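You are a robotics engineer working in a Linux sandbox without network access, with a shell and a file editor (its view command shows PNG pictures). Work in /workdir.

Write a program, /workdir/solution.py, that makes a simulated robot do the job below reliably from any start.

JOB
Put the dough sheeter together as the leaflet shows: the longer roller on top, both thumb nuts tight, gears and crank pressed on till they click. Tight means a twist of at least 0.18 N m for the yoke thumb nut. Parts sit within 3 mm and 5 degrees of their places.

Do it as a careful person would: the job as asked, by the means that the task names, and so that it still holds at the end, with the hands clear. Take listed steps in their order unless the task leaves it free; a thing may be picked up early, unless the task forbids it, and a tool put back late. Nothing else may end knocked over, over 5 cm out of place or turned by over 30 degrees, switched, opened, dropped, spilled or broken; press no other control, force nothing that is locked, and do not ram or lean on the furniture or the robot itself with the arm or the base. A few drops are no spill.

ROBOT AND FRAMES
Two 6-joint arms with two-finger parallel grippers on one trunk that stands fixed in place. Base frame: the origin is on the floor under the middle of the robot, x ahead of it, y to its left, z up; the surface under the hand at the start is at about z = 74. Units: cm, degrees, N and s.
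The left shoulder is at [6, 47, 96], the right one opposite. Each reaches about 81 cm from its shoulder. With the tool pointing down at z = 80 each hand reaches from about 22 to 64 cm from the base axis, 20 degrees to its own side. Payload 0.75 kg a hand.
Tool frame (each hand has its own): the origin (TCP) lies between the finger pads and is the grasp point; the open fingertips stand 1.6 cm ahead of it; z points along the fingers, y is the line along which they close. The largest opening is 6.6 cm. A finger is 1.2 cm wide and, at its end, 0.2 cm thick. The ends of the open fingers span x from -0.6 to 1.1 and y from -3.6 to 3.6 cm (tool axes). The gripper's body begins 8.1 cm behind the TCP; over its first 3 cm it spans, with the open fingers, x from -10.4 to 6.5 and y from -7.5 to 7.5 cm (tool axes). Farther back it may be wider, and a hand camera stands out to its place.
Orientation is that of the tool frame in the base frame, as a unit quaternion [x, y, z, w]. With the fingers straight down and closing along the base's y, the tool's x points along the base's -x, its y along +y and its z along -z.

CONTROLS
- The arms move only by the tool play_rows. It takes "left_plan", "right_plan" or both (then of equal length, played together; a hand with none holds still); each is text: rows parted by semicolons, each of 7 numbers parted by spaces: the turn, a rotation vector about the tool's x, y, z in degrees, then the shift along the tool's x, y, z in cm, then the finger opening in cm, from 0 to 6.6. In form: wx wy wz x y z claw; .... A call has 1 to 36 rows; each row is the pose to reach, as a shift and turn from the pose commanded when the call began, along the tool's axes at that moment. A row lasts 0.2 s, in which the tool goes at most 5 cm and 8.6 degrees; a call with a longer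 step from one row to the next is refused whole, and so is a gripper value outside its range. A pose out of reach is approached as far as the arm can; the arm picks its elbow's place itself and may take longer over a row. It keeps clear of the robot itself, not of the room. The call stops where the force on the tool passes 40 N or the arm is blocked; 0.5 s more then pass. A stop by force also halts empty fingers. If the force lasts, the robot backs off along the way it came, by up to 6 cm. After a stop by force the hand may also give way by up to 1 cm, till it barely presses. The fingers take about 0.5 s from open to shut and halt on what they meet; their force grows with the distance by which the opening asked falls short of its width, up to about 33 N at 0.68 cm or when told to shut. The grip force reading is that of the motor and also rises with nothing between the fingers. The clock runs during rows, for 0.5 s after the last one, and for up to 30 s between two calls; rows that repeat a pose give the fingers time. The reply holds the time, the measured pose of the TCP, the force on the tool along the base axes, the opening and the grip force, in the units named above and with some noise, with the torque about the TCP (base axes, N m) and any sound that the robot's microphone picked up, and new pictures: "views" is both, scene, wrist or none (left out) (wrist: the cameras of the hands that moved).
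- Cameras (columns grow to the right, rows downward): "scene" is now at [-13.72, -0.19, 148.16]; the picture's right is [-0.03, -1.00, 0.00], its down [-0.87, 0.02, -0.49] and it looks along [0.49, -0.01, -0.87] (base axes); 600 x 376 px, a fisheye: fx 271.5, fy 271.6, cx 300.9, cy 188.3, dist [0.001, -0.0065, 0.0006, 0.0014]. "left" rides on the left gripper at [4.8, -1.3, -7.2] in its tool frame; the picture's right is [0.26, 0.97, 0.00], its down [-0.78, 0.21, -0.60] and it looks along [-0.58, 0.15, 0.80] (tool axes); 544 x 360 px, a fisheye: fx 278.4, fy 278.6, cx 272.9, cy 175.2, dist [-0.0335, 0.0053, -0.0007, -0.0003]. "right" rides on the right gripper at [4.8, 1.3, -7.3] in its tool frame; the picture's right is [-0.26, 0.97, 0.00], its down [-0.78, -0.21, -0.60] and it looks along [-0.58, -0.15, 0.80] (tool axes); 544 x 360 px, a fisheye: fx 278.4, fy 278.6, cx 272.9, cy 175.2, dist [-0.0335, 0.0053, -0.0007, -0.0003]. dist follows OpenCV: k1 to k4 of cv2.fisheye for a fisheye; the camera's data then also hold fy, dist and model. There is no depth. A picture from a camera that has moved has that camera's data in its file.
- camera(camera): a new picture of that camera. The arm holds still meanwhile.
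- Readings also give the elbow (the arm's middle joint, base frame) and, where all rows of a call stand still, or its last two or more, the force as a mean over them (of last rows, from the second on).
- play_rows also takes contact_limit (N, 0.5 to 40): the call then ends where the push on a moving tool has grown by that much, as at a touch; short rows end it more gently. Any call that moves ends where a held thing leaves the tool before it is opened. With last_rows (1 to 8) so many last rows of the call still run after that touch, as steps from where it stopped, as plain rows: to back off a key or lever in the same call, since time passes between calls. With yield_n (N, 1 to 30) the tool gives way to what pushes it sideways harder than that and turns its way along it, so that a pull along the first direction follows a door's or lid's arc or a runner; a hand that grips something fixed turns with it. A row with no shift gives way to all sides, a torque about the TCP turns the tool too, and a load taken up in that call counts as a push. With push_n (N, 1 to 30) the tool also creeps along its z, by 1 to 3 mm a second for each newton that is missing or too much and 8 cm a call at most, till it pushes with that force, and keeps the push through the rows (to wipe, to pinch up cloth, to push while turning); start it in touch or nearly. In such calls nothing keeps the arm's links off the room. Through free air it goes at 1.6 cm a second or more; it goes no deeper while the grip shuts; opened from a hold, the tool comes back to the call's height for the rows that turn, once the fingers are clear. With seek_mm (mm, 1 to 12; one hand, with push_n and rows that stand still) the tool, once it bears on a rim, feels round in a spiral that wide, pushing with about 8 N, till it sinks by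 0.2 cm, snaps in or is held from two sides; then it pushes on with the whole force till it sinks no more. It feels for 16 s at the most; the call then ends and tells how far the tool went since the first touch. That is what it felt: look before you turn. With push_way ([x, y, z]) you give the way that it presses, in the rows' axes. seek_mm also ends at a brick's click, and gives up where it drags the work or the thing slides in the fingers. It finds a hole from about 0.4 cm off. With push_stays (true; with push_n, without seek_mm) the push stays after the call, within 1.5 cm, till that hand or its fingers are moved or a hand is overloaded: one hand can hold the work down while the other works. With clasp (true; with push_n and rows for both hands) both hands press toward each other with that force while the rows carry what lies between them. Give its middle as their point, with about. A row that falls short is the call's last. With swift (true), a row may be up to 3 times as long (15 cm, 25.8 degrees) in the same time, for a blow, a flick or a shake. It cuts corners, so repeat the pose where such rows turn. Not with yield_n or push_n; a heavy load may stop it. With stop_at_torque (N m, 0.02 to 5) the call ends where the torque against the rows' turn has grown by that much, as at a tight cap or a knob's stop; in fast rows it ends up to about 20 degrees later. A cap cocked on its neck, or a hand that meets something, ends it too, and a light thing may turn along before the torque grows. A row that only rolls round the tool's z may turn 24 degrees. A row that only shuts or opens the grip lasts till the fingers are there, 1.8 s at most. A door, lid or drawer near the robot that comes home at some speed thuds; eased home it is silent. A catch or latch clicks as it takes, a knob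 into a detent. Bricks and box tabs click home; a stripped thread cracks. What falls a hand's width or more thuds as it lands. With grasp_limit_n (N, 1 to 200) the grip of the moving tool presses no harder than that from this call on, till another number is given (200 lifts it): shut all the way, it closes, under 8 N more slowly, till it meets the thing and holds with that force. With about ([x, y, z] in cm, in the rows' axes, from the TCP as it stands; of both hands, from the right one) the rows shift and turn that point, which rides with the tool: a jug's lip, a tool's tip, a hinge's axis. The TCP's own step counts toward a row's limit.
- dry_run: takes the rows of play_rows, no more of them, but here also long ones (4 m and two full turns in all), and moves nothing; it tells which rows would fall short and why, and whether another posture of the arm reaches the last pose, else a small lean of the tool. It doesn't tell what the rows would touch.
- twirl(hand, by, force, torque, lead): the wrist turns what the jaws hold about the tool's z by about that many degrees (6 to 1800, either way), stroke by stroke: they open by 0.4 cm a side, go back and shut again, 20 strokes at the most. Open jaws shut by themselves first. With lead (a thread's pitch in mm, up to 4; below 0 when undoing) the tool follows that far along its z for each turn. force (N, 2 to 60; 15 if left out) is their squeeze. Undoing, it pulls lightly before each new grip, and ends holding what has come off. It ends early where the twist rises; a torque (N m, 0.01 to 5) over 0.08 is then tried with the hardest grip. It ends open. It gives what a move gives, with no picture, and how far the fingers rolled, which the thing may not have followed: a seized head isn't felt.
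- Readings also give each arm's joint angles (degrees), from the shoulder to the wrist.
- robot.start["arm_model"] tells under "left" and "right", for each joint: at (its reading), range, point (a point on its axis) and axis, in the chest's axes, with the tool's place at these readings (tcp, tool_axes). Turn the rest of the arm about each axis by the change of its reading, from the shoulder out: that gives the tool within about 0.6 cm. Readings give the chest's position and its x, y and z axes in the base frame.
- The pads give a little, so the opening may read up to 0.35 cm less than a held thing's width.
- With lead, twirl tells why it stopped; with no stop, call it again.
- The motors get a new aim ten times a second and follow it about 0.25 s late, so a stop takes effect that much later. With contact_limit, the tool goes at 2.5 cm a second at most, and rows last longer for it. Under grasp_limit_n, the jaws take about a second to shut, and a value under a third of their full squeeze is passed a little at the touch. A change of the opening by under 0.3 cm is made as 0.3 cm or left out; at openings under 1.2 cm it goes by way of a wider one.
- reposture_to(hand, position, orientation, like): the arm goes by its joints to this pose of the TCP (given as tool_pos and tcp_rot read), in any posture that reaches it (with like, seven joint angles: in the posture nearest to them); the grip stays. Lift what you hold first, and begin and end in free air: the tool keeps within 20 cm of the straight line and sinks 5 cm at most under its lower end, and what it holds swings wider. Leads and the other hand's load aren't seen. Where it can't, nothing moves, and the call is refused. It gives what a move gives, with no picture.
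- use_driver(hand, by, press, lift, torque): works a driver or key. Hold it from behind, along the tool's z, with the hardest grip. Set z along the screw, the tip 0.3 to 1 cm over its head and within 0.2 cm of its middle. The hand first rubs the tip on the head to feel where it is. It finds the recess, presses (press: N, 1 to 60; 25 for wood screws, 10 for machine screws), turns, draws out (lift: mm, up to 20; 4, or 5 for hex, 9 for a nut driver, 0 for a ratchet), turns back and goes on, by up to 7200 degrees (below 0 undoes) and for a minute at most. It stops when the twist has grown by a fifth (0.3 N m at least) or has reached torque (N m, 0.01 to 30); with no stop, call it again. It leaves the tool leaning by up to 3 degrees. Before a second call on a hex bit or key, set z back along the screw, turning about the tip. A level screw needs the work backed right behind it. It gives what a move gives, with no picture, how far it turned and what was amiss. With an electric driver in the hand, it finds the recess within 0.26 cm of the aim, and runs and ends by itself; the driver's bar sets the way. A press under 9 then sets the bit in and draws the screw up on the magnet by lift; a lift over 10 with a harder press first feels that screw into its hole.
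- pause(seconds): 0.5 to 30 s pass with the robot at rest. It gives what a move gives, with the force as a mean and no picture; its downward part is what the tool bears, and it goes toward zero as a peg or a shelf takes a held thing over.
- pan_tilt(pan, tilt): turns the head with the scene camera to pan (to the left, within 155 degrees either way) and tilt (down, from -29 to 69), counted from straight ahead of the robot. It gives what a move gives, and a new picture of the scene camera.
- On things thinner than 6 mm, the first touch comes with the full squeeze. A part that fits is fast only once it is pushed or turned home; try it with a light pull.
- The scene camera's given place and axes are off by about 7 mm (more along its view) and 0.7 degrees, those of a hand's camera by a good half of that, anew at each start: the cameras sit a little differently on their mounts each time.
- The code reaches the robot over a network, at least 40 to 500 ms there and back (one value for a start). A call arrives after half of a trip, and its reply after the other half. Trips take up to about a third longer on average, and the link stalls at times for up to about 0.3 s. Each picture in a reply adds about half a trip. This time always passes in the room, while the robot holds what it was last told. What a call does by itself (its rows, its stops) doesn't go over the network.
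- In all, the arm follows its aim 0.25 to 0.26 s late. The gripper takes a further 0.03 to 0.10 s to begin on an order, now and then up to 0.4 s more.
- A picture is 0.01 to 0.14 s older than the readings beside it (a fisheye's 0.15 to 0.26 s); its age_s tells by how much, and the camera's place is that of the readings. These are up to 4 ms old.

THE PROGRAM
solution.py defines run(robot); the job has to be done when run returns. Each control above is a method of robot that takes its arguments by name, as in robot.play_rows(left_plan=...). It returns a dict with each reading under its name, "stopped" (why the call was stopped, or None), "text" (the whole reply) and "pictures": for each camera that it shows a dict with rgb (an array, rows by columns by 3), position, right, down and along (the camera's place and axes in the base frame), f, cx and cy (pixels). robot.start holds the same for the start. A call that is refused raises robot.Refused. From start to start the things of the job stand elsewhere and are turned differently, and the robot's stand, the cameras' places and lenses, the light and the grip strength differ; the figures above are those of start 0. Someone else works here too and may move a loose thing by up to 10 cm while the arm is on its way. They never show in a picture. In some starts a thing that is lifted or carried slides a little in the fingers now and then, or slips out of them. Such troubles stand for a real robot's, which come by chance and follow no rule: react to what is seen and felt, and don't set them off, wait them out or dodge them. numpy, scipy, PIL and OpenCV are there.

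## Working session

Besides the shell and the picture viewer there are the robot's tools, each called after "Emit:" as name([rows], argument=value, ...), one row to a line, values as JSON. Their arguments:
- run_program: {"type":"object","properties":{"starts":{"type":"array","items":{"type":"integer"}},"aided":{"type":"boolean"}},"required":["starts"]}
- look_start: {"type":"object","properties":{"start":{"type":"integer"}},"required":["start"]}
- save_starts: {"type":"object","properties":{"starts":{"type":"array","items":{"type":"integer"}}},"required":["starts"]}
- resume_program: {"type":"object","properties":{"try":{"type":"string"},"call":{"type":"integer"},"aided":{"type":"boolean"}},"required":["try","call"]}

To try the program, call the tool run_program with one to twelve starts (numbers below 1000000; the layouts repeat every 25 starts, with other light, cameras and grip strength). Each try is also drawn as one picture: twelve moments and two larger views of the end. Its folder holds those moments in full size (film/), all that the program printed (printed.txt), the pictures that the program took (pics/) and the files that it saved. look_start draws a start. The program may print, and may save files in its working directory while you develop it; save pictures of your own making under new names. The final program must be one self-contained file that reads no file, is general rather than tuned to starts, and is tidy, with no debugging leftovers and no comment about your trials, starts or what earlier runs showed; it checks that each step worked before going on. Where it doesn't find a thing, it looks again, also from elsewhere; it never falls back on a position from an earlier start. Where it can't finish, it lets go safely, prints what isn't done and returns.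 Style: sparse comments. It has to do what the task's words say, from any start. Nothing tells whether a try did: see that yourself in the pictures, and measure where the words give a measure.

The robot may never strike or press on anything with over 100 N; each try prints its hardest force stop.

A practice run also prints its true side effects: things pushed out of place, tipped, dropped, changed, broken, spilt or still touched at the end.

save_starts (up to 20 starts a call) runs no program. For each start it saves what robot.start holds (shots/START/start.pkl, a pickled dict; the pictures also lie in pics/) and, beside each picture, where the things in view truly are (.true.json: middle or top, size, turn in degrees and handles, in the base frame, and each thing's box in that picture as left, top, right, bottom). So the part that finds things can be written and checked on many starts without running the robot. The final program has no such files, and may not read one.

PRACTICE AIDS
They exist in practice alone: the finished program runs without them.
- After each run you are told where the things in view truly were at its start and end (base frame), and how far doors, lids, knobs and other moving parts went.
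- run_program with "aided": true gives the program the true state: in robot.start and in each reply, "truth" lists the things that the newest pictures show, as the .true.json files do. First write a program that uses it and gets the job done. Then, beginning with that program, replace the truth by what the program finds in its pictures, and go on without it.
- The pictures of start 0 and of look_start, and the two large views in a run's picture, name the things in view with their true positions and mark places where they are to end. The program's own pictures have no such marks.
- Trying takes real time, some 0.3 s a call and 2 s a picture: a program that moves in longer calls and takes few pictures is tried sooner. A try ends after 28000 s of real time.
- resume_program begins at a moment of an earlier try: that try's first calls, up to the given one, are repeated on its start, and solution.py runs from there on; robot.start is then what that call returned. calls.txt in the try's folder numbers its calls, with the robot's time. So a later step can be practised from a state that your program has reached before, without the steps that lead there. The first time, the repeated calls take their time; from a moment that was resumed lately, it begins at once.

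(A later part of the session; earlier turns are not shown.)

Emit:
run_program(starts=[51,61,64,72,58,53,67,68,73,57,55,52])

```text
start 51: the program ran to its end; ended at 1611 s after 705 calls; force stops 0; side effects: none; picture: runs/039_start51/film.png
truly, at the start (base frame, cm): brass bottom bearing middle [38.8, 27.5, 74.7], turned -12.0 degrees; brass bottom bearing middle [39.9, -17.4, 74.7], turned 58.0 degrees; white middle bearing middle [42.4, -3.2, 75.9], turned -179.0 degrees; white middle bearing middle [44.6, 24.3, 75.9], turned 133.0 degrees; black top bearing middle [46.6, 38.9, 75.7], turned 37.0 degrees; black top bearing middle [63.3, 12.4, 75.7], turned 149.0 degrees; lower sheeter roller middle [57.0, 30.8, 76.6], turned -28.0 degrees; upper sheeter roller middle [63.4, 26.5, 76.6], turned 152.0 degrees; green sheeter yoke middle [67.5, -14.1, 74.5], turned 131.0 degrees; green sheeter yoke middle [51.8, -20.4, 74.5], turned -156.0 degrees; yoke thumb nut middle [58.9, -36.9, 74.6], turned 127.0 degrees; yoke thumb nut middle [52.8, -32.1, 74.6], turned -1.0 degrees; white sheeter gear middle [40.9, -29.4, 75.1], turned -159.0 degrees; red sheeter gear middle [62.5, -50.2, 75.1], turned 66.0 degrees; sheeter crank middle [63.8, -25.6, 75.0], turned 41.0 degrees
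truly, at the end (base frame, cm): brass bottom bearing middle [55.0, 2.5, 80.9], turned 90.0 degrees; brass bottom bearing middle [55.0, -12.4, 80.9], turned 90.0 degrees; white middle bearing middle [55.0, -12.4, 83.5], turned 90.0 degrees; white middle bearing middle [55.0, 2.5, 83.5], turned 90.0 degrees; black top bearing middle [55.0, 2.5, 87.0], turned 90.0 degrees; black top bearing middle [55.0, -12.5, 87.0], turned 90.0 degrees; lower sheeter roller middle [55.0, -5.9, 81.6], turned 0.0 degrees; upper sheeter roller middle [55.0, -6.7, 85.3], turned -180.0 degrees; green sheeter yoke middle [54.9, -12.4, 89.3], turned 90.0 degrees; green sheeter yoke middle [55.0, 2.4, 89.3], turned 90.0 degrees; yoke thumb nut middle [52.3, -12.4, 90.4], turned 24.0 degrees; yoke thumb nut middle [52.3, 2.4, 90.4], turned -41.0 degrees; sheeter crank middle [54.8, -18.9, 82.3], turned -180.0 degrees
  push yoke [ 66.92 -14.51  74.5 ] 3.63 False ('right', array([ 2.55, -5.25]), array([ 69.38, -16.06,  74.5 ])) call 281
  push yoke [ 69.42 -16.6   74.49] 0 False None call 288
DONE
t 1611.3 cpu 137 views 104 MB 211

start 61: the program ran to its end; ended at 926 s after 342 calls; force stops 0; side effects: none; picture: runs/039_start61/film.png
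truly, at the start (base frame, cm): brass bottom bearing middle [49.4, 11.4, 74.7], turned 56.0 degrees; brass bottom bearing middle [23.9, 18.5, 74.7], turned 42.0 degrees; white middle bearing middle [25.2, -4.6, 75.9], turned 27.0 degrees; white middle bearing middle [28.3, 49.9, 75.9], turned 99.0 degrees; black top bearing middle [24.2, 31.5, 75.7], turned -140.0 degrees; black top bearing middle [22.4, 49.2, 75.7], turned -20.0 degrees; lower sheeter roller middle [34.2, 32.5, 76.6], turned 7.0 degrees; upper sheeter roller middle [41.9, 32.7, 76.6], turned -173.0 degrees; green sheeter yoke middle [23.7, 3.8, 74.5], turned 168.0 degrees; green sheeter yoke middle [51.3, -39.7, 74.5], turned -21.0 degrees; yoke thumb nut middle [47.4, -15.9, 74.6], turned -91.0 degrees; yoke thumb nut middle [55.5, -18.7, 74.6], turned -79.0 degrees; white sheeter gear middle [41.6, -26.2, 75.1], turned -81.0 degrees; red sheeter gear middle [38.9, -40.3, 75.1], turned 145.0 degrees; sheeter crank middle [34.3, -15.5, 75.0], turned 52.0 degrees; roller rest middle [37.9, 33.9, 74.7], turned -83.0 degrees
truly, at the end (base frame, cm): brass bottom bearing middle [35.0, -2.4, 80.9], turned -90.0 degrees; white middle bearing middle [35.0, -2.5, 83.5], turned -90.0 degrees; black top bearing middle [35.0, 12.4, 87.0], turned -90.0 degrees; black top bearing middle [35.0, -2.4, 87.0], turned 90.0 degrees; lower sheeter roller middle [35.0, 3.9, 81.6], turned 0.0 degrees; upper sheeter roller middle [35.0, 3.1, 85.3], turned 0.0 degrees; green sheeter yoke middle [27.0, 3.7, 74.5], turned 176.0 degrees; green sheeter yoke middle [35.1, 12.3, 89.3], turned 90.0 degrees; yoke thumb nut middle [47.4, -15.9, 74.6], turned -91.0 degrees; yoke thumb nut middle [55.5, -18.7, 74.6], turned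 -79.0 degrees; white sheeter gear middle [41.6, -26.2, 75.1], turned -81.0 degrees; red sheeter gear middle [38.9, -40.3, 75.1], turned 145.0 degrees; sheeter crank middle [34.3, -15.5, 75.0], turned 52.0 degrees; roller rest middle [37.9, 33.9, 74.7], turned -83.0 degrees
  push yoke [24.02  3.65 74.5 ] 2.45 False ('left', array([4.2 , 0.13]), array([27.39,  3.38, 74.5 ])) call 335
  push yoke [27.3   3.43 74.5 ] 0 False None call 341
  push yoke [27.3   3.43 74.5 ] 0 False None call 341
  push yoke [27.3   3.43 74.5 ] 0 False None call 341
  push yoke [27.3   3.43 74.5 ] 0 False None call 341
SETBACK right yoke the yoke cannot be reached call 341
SETBACK right yoke the yoke cannot be reached call 341
SETBACK right yoke the yoke cannot be reached call 341
SETBACK right yoke the yoke cannot be reached call 341
SETBACK right yoke the yoke cannot be reached call 341
SETBACK right yoke the yoke cannot be reached call 341
SETBACK right yoke the yoke cannot be reached call 341
FAILED Setback('the yoke cannot be reached') call 341
t 926.1 cpu 324 views 90 MB 205

start 64: the program ran to its end; ended at 1760 s after 675 calls; force stops 0; side effects: none; picture: runs/039_start64/film.png
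truly, at the start (base frame, cm): brass bottom bearing middle [33.3, -15.1, 74.7], turned 67.0 degrees; brass bottom bearing middle [54.7, 19.5, 74.7], turned 14.0 degrees; white middle bearing middle [33.5, 33.0, 75.9], turned 42.0 degrees; white middle bearing middle [35.8, 40.3, 75.9], turned -34.0 degrees; black top bearing middle [39.0, 20.7, 75.7], turned 104.0 degrees; black top bearing middle [59.8, 21.3, 75.7], turned -11.0 degrees; lower sheeter roller middle [48.9, 37.1, 76.6], turned 6.0 degrees; upper sheeter roller middle [56.6, 37.2, 76.6], turned -174.0 degrees; green sheeter yoke middle [63.8, 5.0, 74.5], turned 8.0 degrees; green sheeter yoke middle [66.7, -28.5, 74.5], turned 32.0 degrees; yoke thumb nut middle [59.1, -17.0, 74.6], turned 129.0 degrees; white sheeter gear middle [28.9, -29.7, 75.1], turned 151.0 degrees; red sheeter gear middle [48.8, -9.0, 75.1], turned 10.0 degrees; sheeter crank middle [50.7, -29.1, 75.0], turned 10.0 degrees; roller rest middle [52.6, 38.5, 74.7], turned -84.0 degrees
truly, at the end (base frame, cm): black top bearing middle [45.0, 12.5, 87.0], turned 90.0 degrees; black top bearing middle [45.0, -2.4, 87.0], turned 90.0 degrees; lower sheeter roller middle [45.0, 4.1, 81.6], turned 0.0 degrees; upper sheeter roller middle [45.0, 3.3, 85.3], turned -180.0 degrees; green sheeter yoke middle [45.0, -2.4, 89.3], turned -90.0 degrees; green sheeter yoke middle [45.0, 12.3, 89.3], turned -90.0 degrees; yoke thumb nut middle [42.3, -2.4, 90.4], turned 155.0 degrees; yoke thumb nut middle [42.3, 12.4, 90.4], turned 26.0 degrees; white sheeter gear middle [45.0, -4.7, 81.6], turned 0.0 degrees; red sheeter gear middle [45.0, -4.7, 85.3], turned -180.0 degrees; sheeter crank middle [45.0, -8.9, 82.3], turned 179.0 degrees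; roller rest middle [52.5, 38.5, 74.7], turned -84.0 degrees
  push yoke [63.54  4.69 74.5 ] 5.71 True ('left', array([1.39, 7.58]), array([62.06, 10.02, 74.5 ])) call 278
SETBACK no yoke could be taken for a rake call 278
  push yoke [63.54  4.69 74.5 ] 7.32 True ('left', array([-1.15,  9.19]), array([61.1 , 12.99, 74.5 ])) call 278
SETBACK no yoke could be taken for a rake call 278
  push yoke [63.54  4.69 74.5 ] 4.91 True ('left', array([  2.7 , -10.09]), array([64.89, -4.65, 74.5 ])) call 278
SETBACK no yoke could be taken for a rake call 278
  push yoke [63.54  4.69 74.5 ] 0 False None call 310
  push yoke [63.54  4.69 74.5 ] 0 False None call 310
  push yoke [63.54  4.69 74.5 ] 0 False None call 310
DONE
t 1760.2 cpu 226 views 119 MB 212

start 72: the program ran to its end; ended at 1424 s after 568 calls; force stops 0; side effects: none; picture: runs/039_start72/film.png
truly, at the start (base frame, cm): brass bottom bearing middle [24.1, -4.6, 74.7], turned -77.0 degrees; white middle bearing middle [24.2, 7.0, 75.9], turned 173.0 degrees; white middle bearing middle [27.2, 40.1, 75.9], turned 120.0 degrees; black top bearing middle [30.7, 21.5, 75.7], turned -77.0 degrees; black top bearing middle [30.3, 0.2, 75.7], turned 44.0 degrees; lower sheeter roller middle [43.9, 35.4, 76.6], turned -33.0 degrees; upper sheeter roller middle [50.0, 30.6, 76.6], turned 147.0 degrees; green sheeter yoke middle [36.3, -25.5, 74.5], turned -20.0 degrees; green sheeter yoke middle [30.4, -45.4, 74.5], turned 146.0 degrees; yoke thumb nut middle [54.6, -43.8, 74.6], turned -55.0 degrees; yoke thumb nut middle [41.5, -16.2, 74.6], turned 108.0 degrees; white sheeter gear middle [50.1, -14.8, 75.1], turned -139.0 degrees; red sheeter gear middle [32.3, -16.7, 75.1], turned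 107.0 degrees; sheeter crank middle [42.3, -39.5, 75.0], turned -108.0 degrees; roller rest middle [47.6, 34.1, 74.7], turned -123.0 degrees
truly, at the end (base frame, cm): black top bearing middle [40.0, 7.4, 87.0], turned 90.0 degrees; black top bearing middle [40.0, -7.4, 87.0], turned 90.0 degrees; lower sheeter roller middle [40.0, -0.9, 81.6], turned 0.0 degrees; upper sheeter roller middle [40.0, -1.7, 85.3], turned -180.0 degrees; green sheeter yoke middle [40.0, 7.4, 89.3], turned -90.0 degrees; green sheeter yoke middle [40.0, -7.3, 89.3], turned -90.0 degrees; yoke thumb nut middle [37.3, -7.4, 90.4], turned 39.0 degrees; yoke thumb nut middle [37.3, 7.4, 90.4], turned 65.0 degrees; red sheeter gear middle [40.0, -9.8, 85.3], turned -180.0 degrees; sheeter crank middle [39.9, -13.9, 82.3], turned 180.0 degrees; roller rest middle [47.6, 34.1, 74.7], turned -123.0 degrees
DONE
t 1423.6 cpu 89 views 102 MB 214

start 58: the program ran to its end; ended at 1978 s after 682 calls; force stops 0; side effects: none; picture: runs/039_start58/film.png
truly, at the start (base frame, cm): brass bottom bearing middle [38.3, 14.5, 74.7], turned 152.0 degrees; brass bottom bearing middle [28.4, -6.4, 74.7], turned 124.0 degrees; white middle bearing middle [27.7, 39.1, 75.9], turned 57.0 degrees; white middle bearing middle [40.1, 36.2, 75.9], turned -74.0 degrees; black top bearing middle [27.2, 25.2, 75.7], turned -137.0 degrees; black top bearing middle [46.6, 12.7, 75.7], turned 51.0 degrees; lower sheeter roller middle [54.9, 21.8, 76.6], turned 2.0 degrees; upper sheeter roller middle [62.6, 21.3, 76.6], turned -178.0 degrees; green sheeter yoke middle [39.3, -31.2, 74.5], turned 126.0 degrees; yoke thumb nut middle [61.3, -41.2, 74.6], turned -73.0 degrees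; yoke thumb nut middle [66.8, -9.9, 74.6], turned -160.0 degrees; white sheeter gear middle [41.9, -21.1, 75.1], turned -75.0 degrees; red sheeter gear middle [31.0, -29.2, 75.1], turned -72.0 degrees; sheeter crank middle [35.9, -44.1, 75.0], turned -135.0 degrees
truly, at the end (base frame, cm): black top bearing middle [45.0, 7.4, 87.0], turned 90.0 degrees; black top bearing middle [45.0, -7.4, 87.0], turned -90.0 degrees; lower sheeter roller middle [45.0, -0.9, 81.6], turned 0.0 degrees; upper sheeter roller middle [45.0, -1.7, 85.3], turned 180.0 degrees; green sheeter yoke middle [45.1, -7.4, 89.3], turned -90.0 degrees; green sheeter yoke middle [45.1, 7.4, 89.3], turned 90.0 degrees; yoke thumb nut middle [42.3, 7.4, 90.4], turned 45.0 degrees; yoke thumb nut middle [42.3, -7.4, 90.4], turned -80.0 degrees; white sheeter gear middle [45.0, -9.8, 81.6], turned 0.0 degrees; red sheeter gear middle [45.0, -9.8, 85.3], turned 0.0 degrees; sheeter crank middle [44.9, -13.9, 82.3], turned 175.0 degrees
  push yoke [60.72 -2.01 74.5 ] 6.81 True ('left', array([ 2.57, -6.07]), array([60.75, -6.76, 74.5 ])) call 268
  push yoke [60.72 -2.01 74.5 ] 4.54 False ('left', array([ 3.17, -3.2 ]), array([62.07, -5.06, 74.5 ])) call 289
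  push yoke [62.46 -5.02 74.5 ] 8.65 True ('right', array([-2.46, -7.46]), array([ 62.69, -11.1 ,  74.5 ])) call 296
  push yoke [62.46 -5.02 74.5 ] 11.86 False ('right', array([  2.15, -11.18]), array([ 60.69, -14.29,  74.5 ])) call 325
SETBACK right thumb nut the right arm cannot go straight there call 584
DONE
t 1977.3 cpu 198 views 130 MB 207

start 53: the program ran to its end; ended at 1876 s after 772 calls; force stops 0; side effects: none; picture: runs/039_start53/film.png
truly, at the start (base frame, cm): brass bottom bearing middle [33.6, 6.4, 74.7], turned -162.0 degrees; brass bottom bearing middle [60.2, 8.6, 74.7], turned 63.0 degrees; white middle bearing middle [32.8, -1.3, 75.9], turned -161.0 degrees; white middle bearing middle [35.1, 14.6, 75.9], turned -11.0 degrees; black top bearing middle [44.6, 37.1, 75.7], turned 152.0 degrees; black top bearing middle [34.1, 34.5, 75.7], turned -118.0 degrees; lower sheeter roller middle [51.8, 33.9, 76.6], turned -10.0 degrees; upper sheeter roller middle [59.3, 31.8, 76.6], turned 170.0 degrees; green sheeter yoke middle [54.2, -31.7, 74.5], turned -61.0 degrees; green sheeter yoke middle [34.7, -13.3, 74.5], turned 32.0 degrees; yoke thumb nut middle [43.0, -32.5, 74.6], turned -82.0 degrees; yoke thumb nut middle [60.6, -37.6, 74.6], turned -69.0 degrees; white sheeter gear middle [53.3, -17.2, 75.1], turned 6.0 degrees; red sheeter gear middle [34.8, -30.6, 75.1], turned -85.0 degrees; sheeter crank middle [46.9, -45.2, 75.0], turned 175.0 degrees; roller rest middle [55.8, 34.1, 74.7], turned -100.0 degrees
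truly, at the end (base frame, cm): brass bottom bearing middle [50.0, -7.4, 80.9], turned -90.0 degrees; white middle bearing middle [50.0, -7.4, 83.5], turned 90.0 degrees; white middle bearing middle [50.0, 7.4, 83.5], turned 90.0 degrees; black top bearing middle [50.0, -7.4, 87.0], turned -90.0 degrees; black top bearing middle [50.0, 7.4, 87.0], turned 90.0 degrees; lower sheeter roller middle [50.0, -0.9, 81.6], turned 0.0 degrees; upper sheeter roller middle [50.0, -1.7, 85.3], turned -180.0 degrees; green sheeter yoke middle [50.0, -7.4, 89.3], turned -90.0 degrees; green sheeter yoke middle [50.0, 7.4, 89.3], turned 90.0 degrees; yoke thumb nut middle [47.3, -7.4, 90.4], turned -163.0 degrees; yoke thumb nut middle [47.3, 7.4, 90.4], turned 4.0 degrees; red sheeter gear middle [50.0, -9.8, 85.3], turned -180.0 degrees; sheeter crank middle [50.1, -13.9, 82.3], turned 11.0 degrees; roller rest middle [55.7, 34.1, 74.7], turned -100.0 degrees
  push bottom bearing [60.47  8.78 74.7 ] 10.27 True ('left', array([-0.23,  7.84]), array([60.14, 15.59, 74.7 ])) call 107
  push bottom bearing [60.47  8.78 74.7 ] 15.24 False ('left', array([-7.08,  8.97]), array([54.31, 16.8 , 74.7 ])) call 129
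DONE
t 1876.3 cpu 162 views 116 MB 210

start 67: the program ran to its end; ended at 1549 s after 591 calls; force stops 0; side effects: none; picture: runs/039_start67/film.png
truly, at the start (base frame, cm): brass bottom bearing middle [31.2, -10.9, 74.7], turned 119.0 degrees; brass bottom bearing middle [53.9, -17.5, 74.7], turned 91.0 degrees; white middle bearing middle [53.8, 0.8, 75.9], turned -113.0 degrees; white middle bearing middle [31.4, 5.2, 75.9], turned -19.0 degrees; black top bearing middle [36.8, 5.8, 75.7], turned 9.0 degrees; black top bearing middle [29.8, -5.6, 75.7], turned -99.0 degrees; lower sheeter roller middle [44.0, 19.4, 76.6], turned -2.0 degrees; upper sheeter roller middle [51.6, 18.5, 76.6], turned 178.0 degrees; green sheeter yoke middle [41.7, -28.7, 74.5], turned -92.0 degrees; green sheeter yoke middle [22.9, -13.1, 74.5], turned 168.0 degrees; yoke thumb nut middle [35.7, -57.2, 74.6], turned 26.0 degrees; yoke thumb nut middle [54.5, -29.8, 74.6], turned -71.0 degrees; white sheeter gear middle [45.6, -35.8, 75.1], turned -53.0 degrees; red sheeter gear middle [48.1, -57.0, 75.1], turned 14.0 degrees; sheeter crank middle [33.8, -39.1, 75.0], turned -63.0 degrees; roller rest middle [47.8, 20.3, 74.7], turned -92.0 degrees
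truly, at the end (base frame, cm): black top bearing middle [40.0, -17.4, 87.0], turned 90.0 degrees; black top bearing middle [40.0, -2.5, 87.0], turned -90.0 degrees; lower sheeter roller middle [40.0, -10.9, 81.6], turned 0.0 degrees; upper sheeter roller middle [40.0, -11.7, 85.3], turned 180.0 degrees; green sheeter yoke middle [40.0, -2.5, 89.3], turned 90.0 degrees; green sheeter yoke middle [39.9, -17.5, 89.3], turned 90.0 degrees; yoke thumb nut middle [37.3, -2.6, 90.4], turned 6.0 degrees; yoke thumb nut middle [37.3, -17.4, 90.4], turned 11.0 degrees; white sheeter gear middle [40.0, -19.8, 81.6], turned 180.0 degrees; red sheeter gear middle [39.9, -19.7, 85.3], turned 0.0 degrees; sheeter crank middle [40.0, -23.9, 82.3], turned 2.0 degrees
DONE
t 1548.4 cpu 113 views 98 MB 211

start 68: the program ran to its end; ended at 1987 s after 708 calls; force stops 0; side effects: none; picture: runs/039_start68/film.png
truly, at the start (base frame, cm): brass bottom bearing middle [48.0, 31.5, 74.7], turned -74.0 degrees; brass bottom bearing middle [38.9, -5.6, 74.7], turned -67.0 degrees; white middle bearing middle [36.8, 6.1, 75.9], turned 37.0 degrees; white middle bearing middle [47.4, 6.1, 75.9], turned -66.0 degrees; black top bearing middle [38.6, 26.4, 75.7], turned 96.0 degrees; black top bearing middle [61.3, 3.1, 75.7], turned -46.0 degrees; lower sheeter roller middle [53.6, 18.8, 76.6], turned -1.0 degrees; upper sheeter roller middle [61.3, 17.9, 76.6], turned 179.0 degrees; green sheeter yoke middle [55.6, -32.4, 74.5], turned 173.0 degrees; green sheeter yoke middle [42.4, -42.8, 74.5], turned 122.0 degrees; yoke thumb nut middle [44.9, -34.3, 74.6], turned -36.0 degrees; yoke thumb nut middle [73.1, -38.7, 74.6], turned 62.0 degrees; white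 sheeter gear middle [37.0, -22.4, 75.1], turned -120.0 degrees; red sheeter gear middle [37.8, -35.7, 75.1], turned 94.0 degrees; roller rest middle [57.5, 19.6, 74.7], turned -91.0 degrees
truly, at the end (base frame, cm): lower sheeter roller middle [50.0, -10.9, 81.6], turned -180.0 degrees; upper sheeter roller middle [50.0, -11.7, 85.3], turned -180.0 degrees; green sheeter yoke middle [50.1, -17.4, 89.3], turned -90.0 degrees; green sheeter yoke middle [50.0, -2.6, 89.3], turned -90.0 degrees; yoke thumb nut middle [47.3, -2.6, 90.4], turned -129.0 degrees; yoke thumb nut middle [47.3, -17.4, 90.4], turned 74.0 degrees; sheeter crank middle [50.0, -23.9, 82.3], turned 179.0 degrees
  push crank [ 64.5  -12.03  75.01] 11.59 True ('right', array([ -3.79, -10.32]), array([ 61.67, -21.3 ,  75.01])) call 297
  push crank [ 64.5  -12.03  75.01] 7.76 False ('right', array([-2.45, -8.46]), array([ 61.74, -18.93,  75.01])) call 304
  push crank [ 61.68 -19.16  75.01] 16.26 True ('right', array([-7.37, -9.06]), array([ 56.18, -28.39,  75.01])) call 337
  push crank [ 61.68 -19.16  75.01] 13.86 False ('right', array([-2.1 , -8.44]), array([ 59.53, -26.75,  75.01])) call 343
DONE
t 1986.6 cpu 187 views 135 MB 210

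start 73: the program ran to its end; ended at 2217 s after 698 calls; force stops 0; side effects: none; picture: runs/039_start73/film.png
truly, at the start (base frame, cm): brass bottom bearing middle [30.2, -13.9, 74.7], turned 18.0 degrees; brass bottom bearing middle [31.4, -27.1, 74.7], turned -66.0 degrees; white middle bearing middle [41.9, 31.5, 75.9], turned -96.0 degrees; white middle bearing middle [38.7, 18.7, 75.9], turned -130.0 degrees; black top bearing middle [29.4, 21.3, 75.7], turned 4.0 degrees; black top bearing middle [63.7, -1.0, 75.7], turned -175.0 degrees; lower sheeter roller middle [52.2, 14.2, 76.6], turned 11.0 degrees; upper sheeter roller middle [59.9, 14.9, 76.6], turned -169.0 degrees; green sheeter yoke middle [61.9, -45.8, 74.5], turned 61.0 degrees; green sheeter yoke middle [64.0, -25.1, 74.5], turned 169.0 degrees; yoke thumb nut middle [56.8, -29.0, 74.6], turned 3.0 degrees; white sheeter gear middle [42.9, -42.0, 75.1], turned 29.0 degrees; red sheeter gear middle [47.3, -33.5, 75.1], turned -55.0 degrees; sheeter crank middle [30.0, -46.5, 75.0], turned 170.0 degrees; roller rest middle [55.8, 15.8, 74.7], turned -79.0 degrees
truly, at the end (base frame, cm): brass bottom bearing middle [45.0, -7.6, 80.9], turned -90.0 degrees; white middle bearing middle [45.0, -7.5, 83.5], turned -90.0 degrees; black top bearing middle [45.0, -7.6, 87.0], turned -90.0 degrees; black top bearing middle [45.0, -22.5, 87.0], turned 90.0 degrees; lower sheeter roller middle [45.0, -15.9, 81.6], turned 0.0 degrees; upper sheeter roller middle [45.0, -16.7, 85.3], turned -180.0 degrees; green sheeter yoke middle [45.1, -7.6, 89.3], turned 90.0 degrees; green sheeter yoke middle [45.1, -22.3, 89.3], turned 90.0 degrees; yoke thumb nut middle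 [42.3, -7.6, 90.4], turned 86.0 degrees; yoke thumb nut middle [42.3, -22.4, 90.4], turned 24.0 degrees; red sheeter gear middle [45.0, -24.8, 85.3], turned 0.0 degrees; sheeter crank middle [45.0, -28.9, 82.3], turned 178.0 degrees
SETBACK left top bearing m stopped: stopped in row 9 (right hand): the held thing left the tool call 291
  push top bearing [64.06 -1.1  75.7 ] 8.17 True ('left', array([-10.47,  -4.75]), array([55.64, -0.31, 75.7 ])) call 332
  push top bearing [64.06 -1.1  75.7 ] 10.81 False ('left', array([-11.49,   2.79]), array([54.01,  1.57, 75.7 ])) call 368
DONE
t 2216.7 cpu 234 views 141 MB 207

start 57: the program ran to its end; ended at 1224 s after 528 calls; force stops 0; side effects: none; picture: runs/039_start57/film.png
truly, at the start (base frame, cm): brass bottom bearing middle [23.0, 42.3, 74.7], turned -58.0 degrees; white middle bearing middle [27.3, 60.0, 75.9], turned -63.0 degrees; white middle bearing middle [24.8, 34.5, 75.9], turned -93.0 degrees; black top bearing middle [29.9, 22.8, 75.7], turned -62.0 degrees; black top bearing middle [54.0, 30.2, 75.7], turned -87.0 degrees; lower sheeter roller middle [37.2, 46.8, 76.6], turned 11.0 degrees; upper sheeter roller middle [44.9, 47.5, 76.6], turned -169.0 degrees; green sheeter yoke middle [28.6, -11.0, 74.5], turned 146.0 degrees; green sheeter yoke middle [45.3, 0.3, 74.5], turned 159.0 degrees; yoke thumb nut middle [37.1, 0.3, 74.6], turned -6.0 degrees; yoke thumb nut middle [26.1, -1.5, 74.6], turned 48.0 degrees; white sheeter gear middle [42.0, -22.0, 75.1], turned 3.0 degrees; red sheeter gear middle [28.4, 8.2, 75.1], turned 33.0 degrees; sheeter crank middle [50.3, -13.0, 75.0], turned 115.0 degrees; roller rest middle [40.8, 48.4, 74.7], turned -79.0 degrees
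truly, at the end (base frame, cm): brass bottom bearing middle [40.0, 12.6, 80.9], turned -90.0 degrees; white middle bearing middle [40.0, 12.5, 83.5], turned -90.0 degrees; black top bearing middle [40.0, 12.6, 87.0], turned -90.0 degrees; lower sheeter roller middle [40.0, 19.1, 81.6], turned 180.0 degrees; upper sheeter roller middle [40.0, 18.3, 85.3], turned -180.0 degrees; green sheeter yoke middle [40.0, 27.4, 89.3], turned 91.0 degrees; green sheeter yoke middle [40.0, 12.6, 89.3], turned 90.0 degrees; yoke thumb nut middle [37.3, 12.6, 90.4], turned 67.0 degrees; yoke thumb nut middle [37.3, 27.4, 90.4], turned 139.0 degrees; white sheeter gear middle [40.0, 10.2, 81.6], turned 180.0 degrees; red sheeter gear middle [40.0, 10.2, 85.3], turned -180.0 degrees; sheeter crank middle [39.4, 6.1, 82.4], turned 180.0 degrees; roller rest middle [40.7, 48.4, 74.7], turned -79.0 degrees
DONE
t 1223.6 cpu 85 views 87 MB 211

start 55: the program ran to its end; ended at 1490 s after 628 calls; force stops 0; side effects: none; picture: runs/039_start55/film.png
truly, at the start (base frame, cm): brass bottom bearing middle [46.7, 4.2, 74.7], turned -158.0 degrees; brass bottom bearing middle [33.1, -7.5, 74.7], turned -116.0 degrees; white middle bearing middle [38.9, 29.2, 75.9], turned 0.0 degrees; white middle bearing middle [35.8, 4.5, 75.9], turned -167.0 degrees; black top bearing middle [36.5, 21.8, 75.7], turned 156.0 degrees; black top bearing middle [33.0, -1.9, 75.7], turned 6.0 degrees; lower sheeter roller middle [52.9, 19.5, 76.6], turned 12.0 degrees; upper sheeter roller middle [60.6, 20.4, 76.6], turned -168.0 degrees; green sheeter yoke middle [47.8, -45.2, 74.5], turned 170.0 degrees; green sheeter yoke middle [61.2, -32.8, 74.5], turned -165.0 degrees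; yoke thumb nut middle [41.6, -41.6, 74.6], turned -99.0 degrees; yoke thumb nut middle [50.8, -27.0, 74.6], turned 174.0 degrees; white sheeter gear middle [29.3, -28.3, 75.1], turned 159.0 degrees; red sheeter gear middle [31.5, -18.7, 75.1], turned -174.0 degrees; sheeter crank middle [60.7, -17.8, 75.0], turned -121.0 degrees; roller rest middle [56.5, 21.2, 74.7], turned -78.0 degrees
truly, at the end (base frame, cm): brass bottom bearing middle [45.0, -2.6, 80.9], turned -90.0 degrees; white middle bearing middle [45.0, -2.6, 83.5], turned 90.0 degrees; black top bearing middle [45.0, -17.4, 87.0], turned -90.0 degrees; black top bearing middle [45.0, -2.6, 87.0], turned -90.0 degrees; lower sheeter roller middle [45.0, -10.9, 81.6], turned 0.0 degrees; upper sheeter roller middle [44.9, -11.7, 85.3], turned 180.0 degrees; green sheeter yoke middle [45.1, -2.5, 89.3], turned -90.0 degrees; green sheeter yoke middle [45.0, -17.4, 89.3], turned -89.0 degrees; yoke thumb nut middle [42.3, -17.4, 90.4], turned -27.0 degrees; yoke thumb nut middle [42.3, -2.6, 90.4], turned 35.0 degrees; white sheeter gear middle [45.0, -19.8, 81.6], turned 180.0 degrees; red sheeter gear middle [44.9, -19.8, 85.3], turned 180.0 degrees; sheeter crank middle [44.9, -23.9, 82.3], turned 160.0 degrees
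SETBACK right top bearing the top bearing is not gripped as meant call 213
DONE
t 1490.4 cpu 103 views 106 MB 203

start 52: the program ran to its end; ended at 1585 s after 583 calls; force stops 0; side effects: none; picture: runs/039_start52/film.png
truly, at the start (base frame, cm): brass bottom bearing middle [46.8, 14.6, 74.7], turned -78.0 degrees; brass bottom bearing middle [31.0, -5.7, 74.7], turned -73.0 degrees; white middle bearing middle [29.3, 11.7, 75.9], turned -89.0 degrees; white middle bearing middle [31.6, 38.5, 75.9], turned 113.0 degrees; black top bearing middle [24.7, 6.4, 75.7], turned 153.0 degrees; black top bearing middle [36.7, 17.9, 75.7], turned -102.0 degrees; lower sheeter roller middle [42.3, 31.1, 76.6], turned -16.0 degrees; upper sheeter roller middle [49.5, 28.3, 76.6], turned 164.0 degrees; green sheeter yoke middle [25.5, -5.3, 74.5], turned 5.0 degrees; green sheeter yoke middle [63.7, -29.9, 74.5], turned -17.0 degrees; yoke thumb nut middle [51.5, -35.4, 74.6], turned -130.0 degrees; yoke thumb nut middle [28.8, -40.3, 74.6], turned 61.0 degrees; white sheeter gear middle [44.2, -34.3, 75.1], turned 4.0 degrees; red sheeter gear middle [32.5, -27.9, 75.1], turned -46.0 degrees; sheeter crank middle [44.0, -21.3, 75.0], turned 130.0 degrees; roller rest middle [46.3, 31.0, 74.7], turned -106.0 degrees
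truly, at the end (base frame, cm): black top bearing middle [40.0, 7.4, 87.0], turned -90.0 degrees; black top bearing middle [40.0, -7.5, 87.0], turned -90.0 degrees; lower sheeter roller middle [40.0, -0.9, 81.6], turned 0.0 degrees; upper sheeter roller middle [40.0, -1.7, 85.3], turned -180.0 degrees; green sheeter yoke middle [40.1, -7.3, 89.3], turned -90.0 degrees; green sheeter yoke middle [40.0, 7.5, 89.3], turned -90.0 degrees; yoke thumb nut middle [37.3, 7.4, 90.4], turned -136.0 degrees; yoke thumb nut middle [37.3, -7.4, 90.4], turned 170.0 degrees; red sheeter gear middle [40.0, -9.8, 85.3], turned -180.0 degrees; sheeter crank middle [39.9, -13.9, 82.3], turned 180.0 degrees; roller rest middle [46.5, 30.9, 74.7], turned -106.0 degrees
DONE
t 1585.3 cpu 100 views 102 MB 212
```

```bash
cd /workdir; ls; cat dev/build.py; wc -l src/*.py; cat solution.py
```

```text
dev
pics
runs
shots
solution.py
src
start0
tmp
import glob,sys
src=''.join(open(f).read() for f in sorted(glob.glob('/workdir/src/*.py')))
open('/workdir/dev/lib.py','w').write(src+'''
def say(*a): print(*[np.round(x,2) if isinstance(x,(float,np.floating)) else x for x in a],flush=True)
def dbg(*a,**k): pass
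def spy(*a,**k): pass
log_view=keep=spy
note=say
''')
if 'final' in sys.argv:
    src=''.join(l for l in src.splitlines(True) if not l.rstrip().endswith('# dbg'))
    open('/workdir/solution.py','w').write(src)
print(len(src.splitlines()),'lines')
   177 src/10_space.py
   185 src/20_shapes.py
   178 src/30_sight.py
   209 src/40_arm.py
   204 src/50_room.py
    98 src/55_calib.py
   282 src/60_kinds.py
   200 src/65_spot.py
   106 src/70_cell.py
   226 src/71_survey.py
   209 src/72_plan.py
   109 src/73_push.py
   237 src/80_handle.py
   115 src/81_rake.py
    93 src/82_nuts.py
    89 src/83_check.py
   154 src/85_job.py
  2871 total
import sys; sys.path.insert(0,'/workdir/dev')
from exp import *
def run(robot):
    job(start(robot))
```

```bash
cd /workdir; cat src/73_push.py src/81_rake.py
```

```text
# ---------------------------------------------------------------- pushing a part to where it can be gripped

@dataclass
class Push:
    """Tool poses above and behind a part, at the end of the push and off it; and where the part should come to lie."""
    gain: float = 0
    arm: Arm = None
    opening: float = 0
    stops: list = None
    pose: np.ndarray = None


class Pusher(Planner):
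    """Chooses a push that takes a part out of the frame's shadow and nearer to an arm."""

    def __init__(self, place, part):
        super().__init__(place, part)
        self.itself = Obstacles([b.at(part.pose) for b in self.kind.bulk])
        self.outline = carry(part.pose, self.kind.outline)
        self.gyration = norm((self.outline - part.centre)[:, :2], axis=1).mean()

    def remoteness(self, poses):
        """How far the part would lie from the better arm, and more for what stands in that hand's way."""
        spots, choices = carry(poses, self.kind.shape.centre) * (X + Y) + TABLE * Z, []
        for arm in self.place.arms:
            back = (arm.chain.base[:3, 3] - spots) * (X + Y)
            room = [self.standing.nearest(spots + 9 * Z + far * unit(back)) for far in (0, 9)]
            choices.append(np.interp(norm(back, axis=-1), [55, 74, 94], [0, 19, 59]) + np.maximum(0, 8 - np.array(room)).sum(0))
        return np.min(choices, 0)

    def outcomes(self, balls, radii, moves):
        """Where the part comes to lie when sets of balls move along the table, and what that gains."""
        poses, sound, solid = np.tile(self.part.pose, (len(moves), 1, 1)), np.ones(len(moves), bool), self.kind.solid
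        for step, share in enumerate(np.linspace(0, 1, 81)):
            points = carry(inverse(poses), balls + share * moves[:, None])
            depths = radii - solid.nearest(points)
            point, depth = points[np.arange(len(moves)), depths.argmax(1)][:, None], np.maximum(depths.max(1), 0)
            ways = np.einsum('nij,nj->ni', poses[:, :3, :3], solid.nearest(point - 0.05 * np.eye(3)) - solid.nearest(point + 0.05 * np.eye(3)))
            sound &= (depth == 0) | (np.abs(ways[:, 2]) < 0.07)
            ways, centres = unit(ways * (X + Y) + 1e-9), carry(poses, self.kind.shape.centre)
            levers = np.cross(carry(poses, point)[:, 0] - centres, ways)[:, 2] / self.gyration
            steps = depth / (1 + levers ** 2)
            poses = shift(centres + steps[:, None] * ways) @ spin(Z, np.degrees(steps * levers / self.gyration)) @ shift(-centres) @ poses
            if step % 20 == 19:
                sound &= self.standing.nearest(carry(poses, self.kind.outline[::20])).min(1) > 0.2
        sound &= self.place.cell_values(~fatten(~self.place.top, 3), carry(poses, self.kind.shape.centre))
        return poses, np.where(sound, self.remoteness(self.part.pose) - self.remoteness(poses), -1)

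    def room(self, arm, body, tools, moves, least):
        """How freely the arm stands at both ends of pushes; only where that may pass least is it worked out fully."""
        q = arm.chain.joints(np.array([tools, shift(moves) @ tools]))
        room = np.minimum(0.5, (slack(q - arm.offsets).min(0) - 1) / 4)
        for end in (0, 1, None):
            i = room > least
            if i.any():
                gaps = self.itself.hand_gap(body, tools[i], 0.6) - 0.1 if end is None else self.obstacles.gap(arm.chain, body, q[end, i], 0.5)
                room[i] = np.minimum(room[i], gaps)
        return room

    def candidates(self, arm, body, tip):
        """Free ways for a point of the tool to come down beside the part and push it. The hand's lean is bred to fit."""
        rng, n = self.place.rng, 3000
        ways = carry(spin(Z, rng.uniform(0, 360, n)), X)
        spots = self.outline[rng.integers(len(self.outline), size=n)] - rng.uniform(0.5, 2.5, (n, 1)) * ways
        spots[:, 2] = TABLE + rng.uniform(0.4, max(0.6 * np.ptp(self.outline[:, 2]), 0.7), n)
        moves = rng.uniform(2.5, 12, (n, 1)) * ways
        useful = (self.itself.nearest(spots) > 0.5) & (self.outcomes(spots[:, None], 0.5, moves)[1] > 0.5)
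        spots, moves = spots[useful][:400], moves[useful][:400]
        n = len(spots)
        turns = spin(Z, rng.uniform(0, 360, n)) @ spin(Y, rng.uniform(95, 170, n)) @ spin(Z, rng.uniform(0, 360, n))
        room = np.full(n, -3.0)
        for spread in np.geomspace(35, 4, 20 * (n > 8)):
            parents = np.where(rng.random(n) < 0.5, np.arange(n), np.argsort(-room)[rng.integers(n // 8, size=n)])
            tried = twist(np.c_[np.zeros((n, 3)), rng.normal(0, spread, (n, 3))]) @ turns[parents]
            found = self.room(arm, body, shift(spots) @ tried @ shift(-tip), moves, room)
            turns[found > room], room = tried[found > room], np.maximum(room, found)
        for T, move in zip((shift(spots) @ turns @ shift(-tip))[room > 0.15], moves[room > 0.15]):
            for up in (1, 4, 0):
                out = shift(3 * unit(up * Z - T[:3, 2]))
                stops = [out @ T, T, shift(move) @ T, out @ shift(move - 0.5 * unit(move)) @ T]
                legs = [glide(a, b, 0.8) for a, b in zip(stops, stops[1:])]
                q = arm.chain.joints(np.concatenate(legs))
                if (slack(q - arm.offsets).min() > 1 and self.itself.hand_gap(body, legs[0], 0.3).min() > 0.2
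                        and self.obstacles.gap(arm.chain, body, q, 0.2).min() > 0.1):
                    yield stops
                    break

    def best(self, arm, body, tip, opening):
        """The push that gains most, also when it runs a little to either side."""
        best = Push()
        for stops in itertools.islice(self.candidates(arm, body, tip), 100):
            move, balls = (stops[2] - stops[1])[:3, 3], body.balls.reshape(-1, 4)
            balls = balls[carry(stops[1], balls[:, :3])[:, 2] < self.outline[:, 2].max() + 0.5]
            asides = np.outer([0, -0.35, 0.35], np.cross(Z, unit(move)))
            poses, gains = self.outcomes(carry(stops[1], balls[:, :3]) + asides[:, None], balls[:, 3], np.tile(move, (3, 1)))
            if gains.mean() > best.gain:
                best = Push(gains.mean(), arm, opening, stops, poses[0])
        return best

    def by_finger(self):
        fingers = [(0.0, TIP)] + [(OPEN, TIP + side * OPEN / 2 * Y) for side in SIDES]
        return max((self.best(arm, hand_body(opening), tip, opening) for arm in self.place.arms for opening, tip in fingers),
                   key=lambda push: push.gain)

    def by_rake(self, arm, kind, grasp, width):
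        outline = carry(grasp, kind.outline)
        return self.best(arm, Body(width, outline), outline[norm(outline - TIP, axis=1).argsort()[-20:]].mean(0), 0.0)


# ---------------------------------------------------------------- raking out a part

AWKWARD = 42
RAKE = Grips(grip_poses([0, -3, 0.3], -X, -Z, np.array([-48])), 1.8, 0)[0]


class Raking(Handling):
    def occupant(self, seat):
        return next((part for part in self.standing() if part.seat is seat), None)

    def effort(self, part):
        """The cost of fetching a part, once the seats before its own are filled."""
        empty = [seat for seat in self.seats if not self.occupant(seat)]
        turn = [seat.kind for seat in empty].index(part.kind)
        return Planner(self, part, empty[:turn]).fetch(empty[turn])[0]

    def latest(self, part, within):
        """What is now known of a loose part."""
        near = [other for other in self.loose(part.kind) if norm(other.centre - part.centre) < within]
        return min(near, key=lambda other: norm(other.centre - part.centre), default=None)

    def yokes_besides(self, part):
        return [yoke for yoke in self.loose(self.kinds['yoke']) if norm(yoke.centre - part.centre) > 1]

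    def pass_over(self, yoke, arm):
        """Lays a yoke where an arm can take it by one end."""
        planner, start = Planner(self, yoke), table_site(yoke.kind, yoke.pose)
        sites = (site for site in planner.relay_sites(60) if planner.stance(arm, site, RAKE).cost < 6)
        plans = [planner.search([start, site], yoke.kind.grips) for site in itertools.islice(sites, 12)]
        _, first, second = min(plans, key=lambda plan: plan[0], default=(0, None, None))
        ready = first and self.hover(yoke, first)
        if ready:
            self.take(*ready)
            stance = Planner(self, ready[0]).stance(first.arm, second.site, ready[0].grip(first.arm.width))
            self.lay_aside() if stance.pose is None else self.lay(stance)

    def take_rake(self, arm, part):
        """Ends with a yoke other than the part in that hand, held by one end."""
        self.lay_aside()
        for attempt in range(8):
            self.look_for([self.kinds['yoke']], 6)
            choices = sorted(((Planner(self, yoke).stance(arm, table_site(yoke.kind, yoke.pose), RAKE), yoke)
                              for yoke in self.yokes_besides(part)), key=lambda choice: choice[0].cost)
            if choices and choices[0][0].cost > 15:
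                self.pass_over(choices[attempt % len(choices)][1], arm)
            elif choices:
                ready = self.hover(*choices[0][::-1])
                if ready:
                    return self.take(*ready)
        raise Setback('no yoke could be taken for a rake')

    def next_push(self, part):
        """With the rake in hand if that still helps, else with a yoke in the better hand, else with a finger."""
        pusher, yoke = Pusher(self, part), self.kinds['yoke']
        for arm, rake in self.held.items():
            push = pusher.by_rake(arm, yoke, rake.grasp, arm.width)
            if push.gain > 1:
                return push, False
        if self.held or self.yokes_besides(part):
            pushes = [pusher.by_rake(arm, yoke, inverse(RAKE.tools), 1.8) for arm in self.arms if arm not in self.held]
            return max(pushes, key=lambda push: push.gain), True
        return pusher.by_finger(), False

    def sweep(self, part, push):
        """Makes the push. Returns the part as it is found afterwards."""
        arm, (above, behind, end, off) = push.arm, push.stops
        self.go(arm, arm.chain.joints(above), push.opening)
        view = arm.look()
        ready = arm not in self.held or self.check_hold(arm, view)
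        self.observe(view, arm)
        if not (ready and self.latest(part, 0.5)):
            return self.latest(part, 11)
        part, arm.way_out = self.latest(part, 0.5), above
        arm.slide(behind, pace=0.8, contact_limit=20)
        arm.settle(behind, [0.2, 0.2, 0.12, 1, 1, 1], tries=2)
        say('  behind', err(arm, behind), arm.reading('wrist_force'))  # dbg
        part.pose = push.pose
        self.forget(part)
        arm.slide(end, pace=0.5, contact_limit=20)
        say('  pushed', err(arm, end), arm.reading('wrist_force'))  # dbg
        arm.way_out = off
        arm.back_out()
        view = arm.look()
        if arm in self.held:
            self.check_hold(arm, view)
        self.observe(view, arm)
        if not self.look_for([part.kind], 3):
            self.lay_aside()
            self.look_for([part.kind], 10)
        return self.latest(part, 12)

    def rake_out(self, part):
        """Pushes a part out of a spot where it is hard to grip."""
        for _ in range(10):
            push, needs_rake = self.next_push(part)
            note('  push', part.kind.name, part.centre, push.gain, needs_rake, push.arm and (push.arm.hand, (push.stops[2] - push.stops[1])[:2, 3], carry(push.pose, part.kind.shape.centre)), 'call', self.robot.n)  # dbg
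            if push.gain < 0.3:
                break
            if needs_rake:
                self.take_rake(push.arm, part)
            part = self.latest(part, 3) if needs_rake else self.sweep(part, push)
            if part is None or (not needs_rake and self.effort(part) < AWKWARD - 6):
                break
        self.lay_aside()

    def gather(self):
        """Rakes out the parts that are hard to grip, while there still is a yoke to do it with."""
        self.lay_aside()
        self.look_for(self.kinds.values(), 6)
        for part in self.loose():
            part = self.latest(part, 3)
            if part and part.kind.name != 'roller rest' and self.effort(part) > AWKWARD:
                self.rake_out(part)
```

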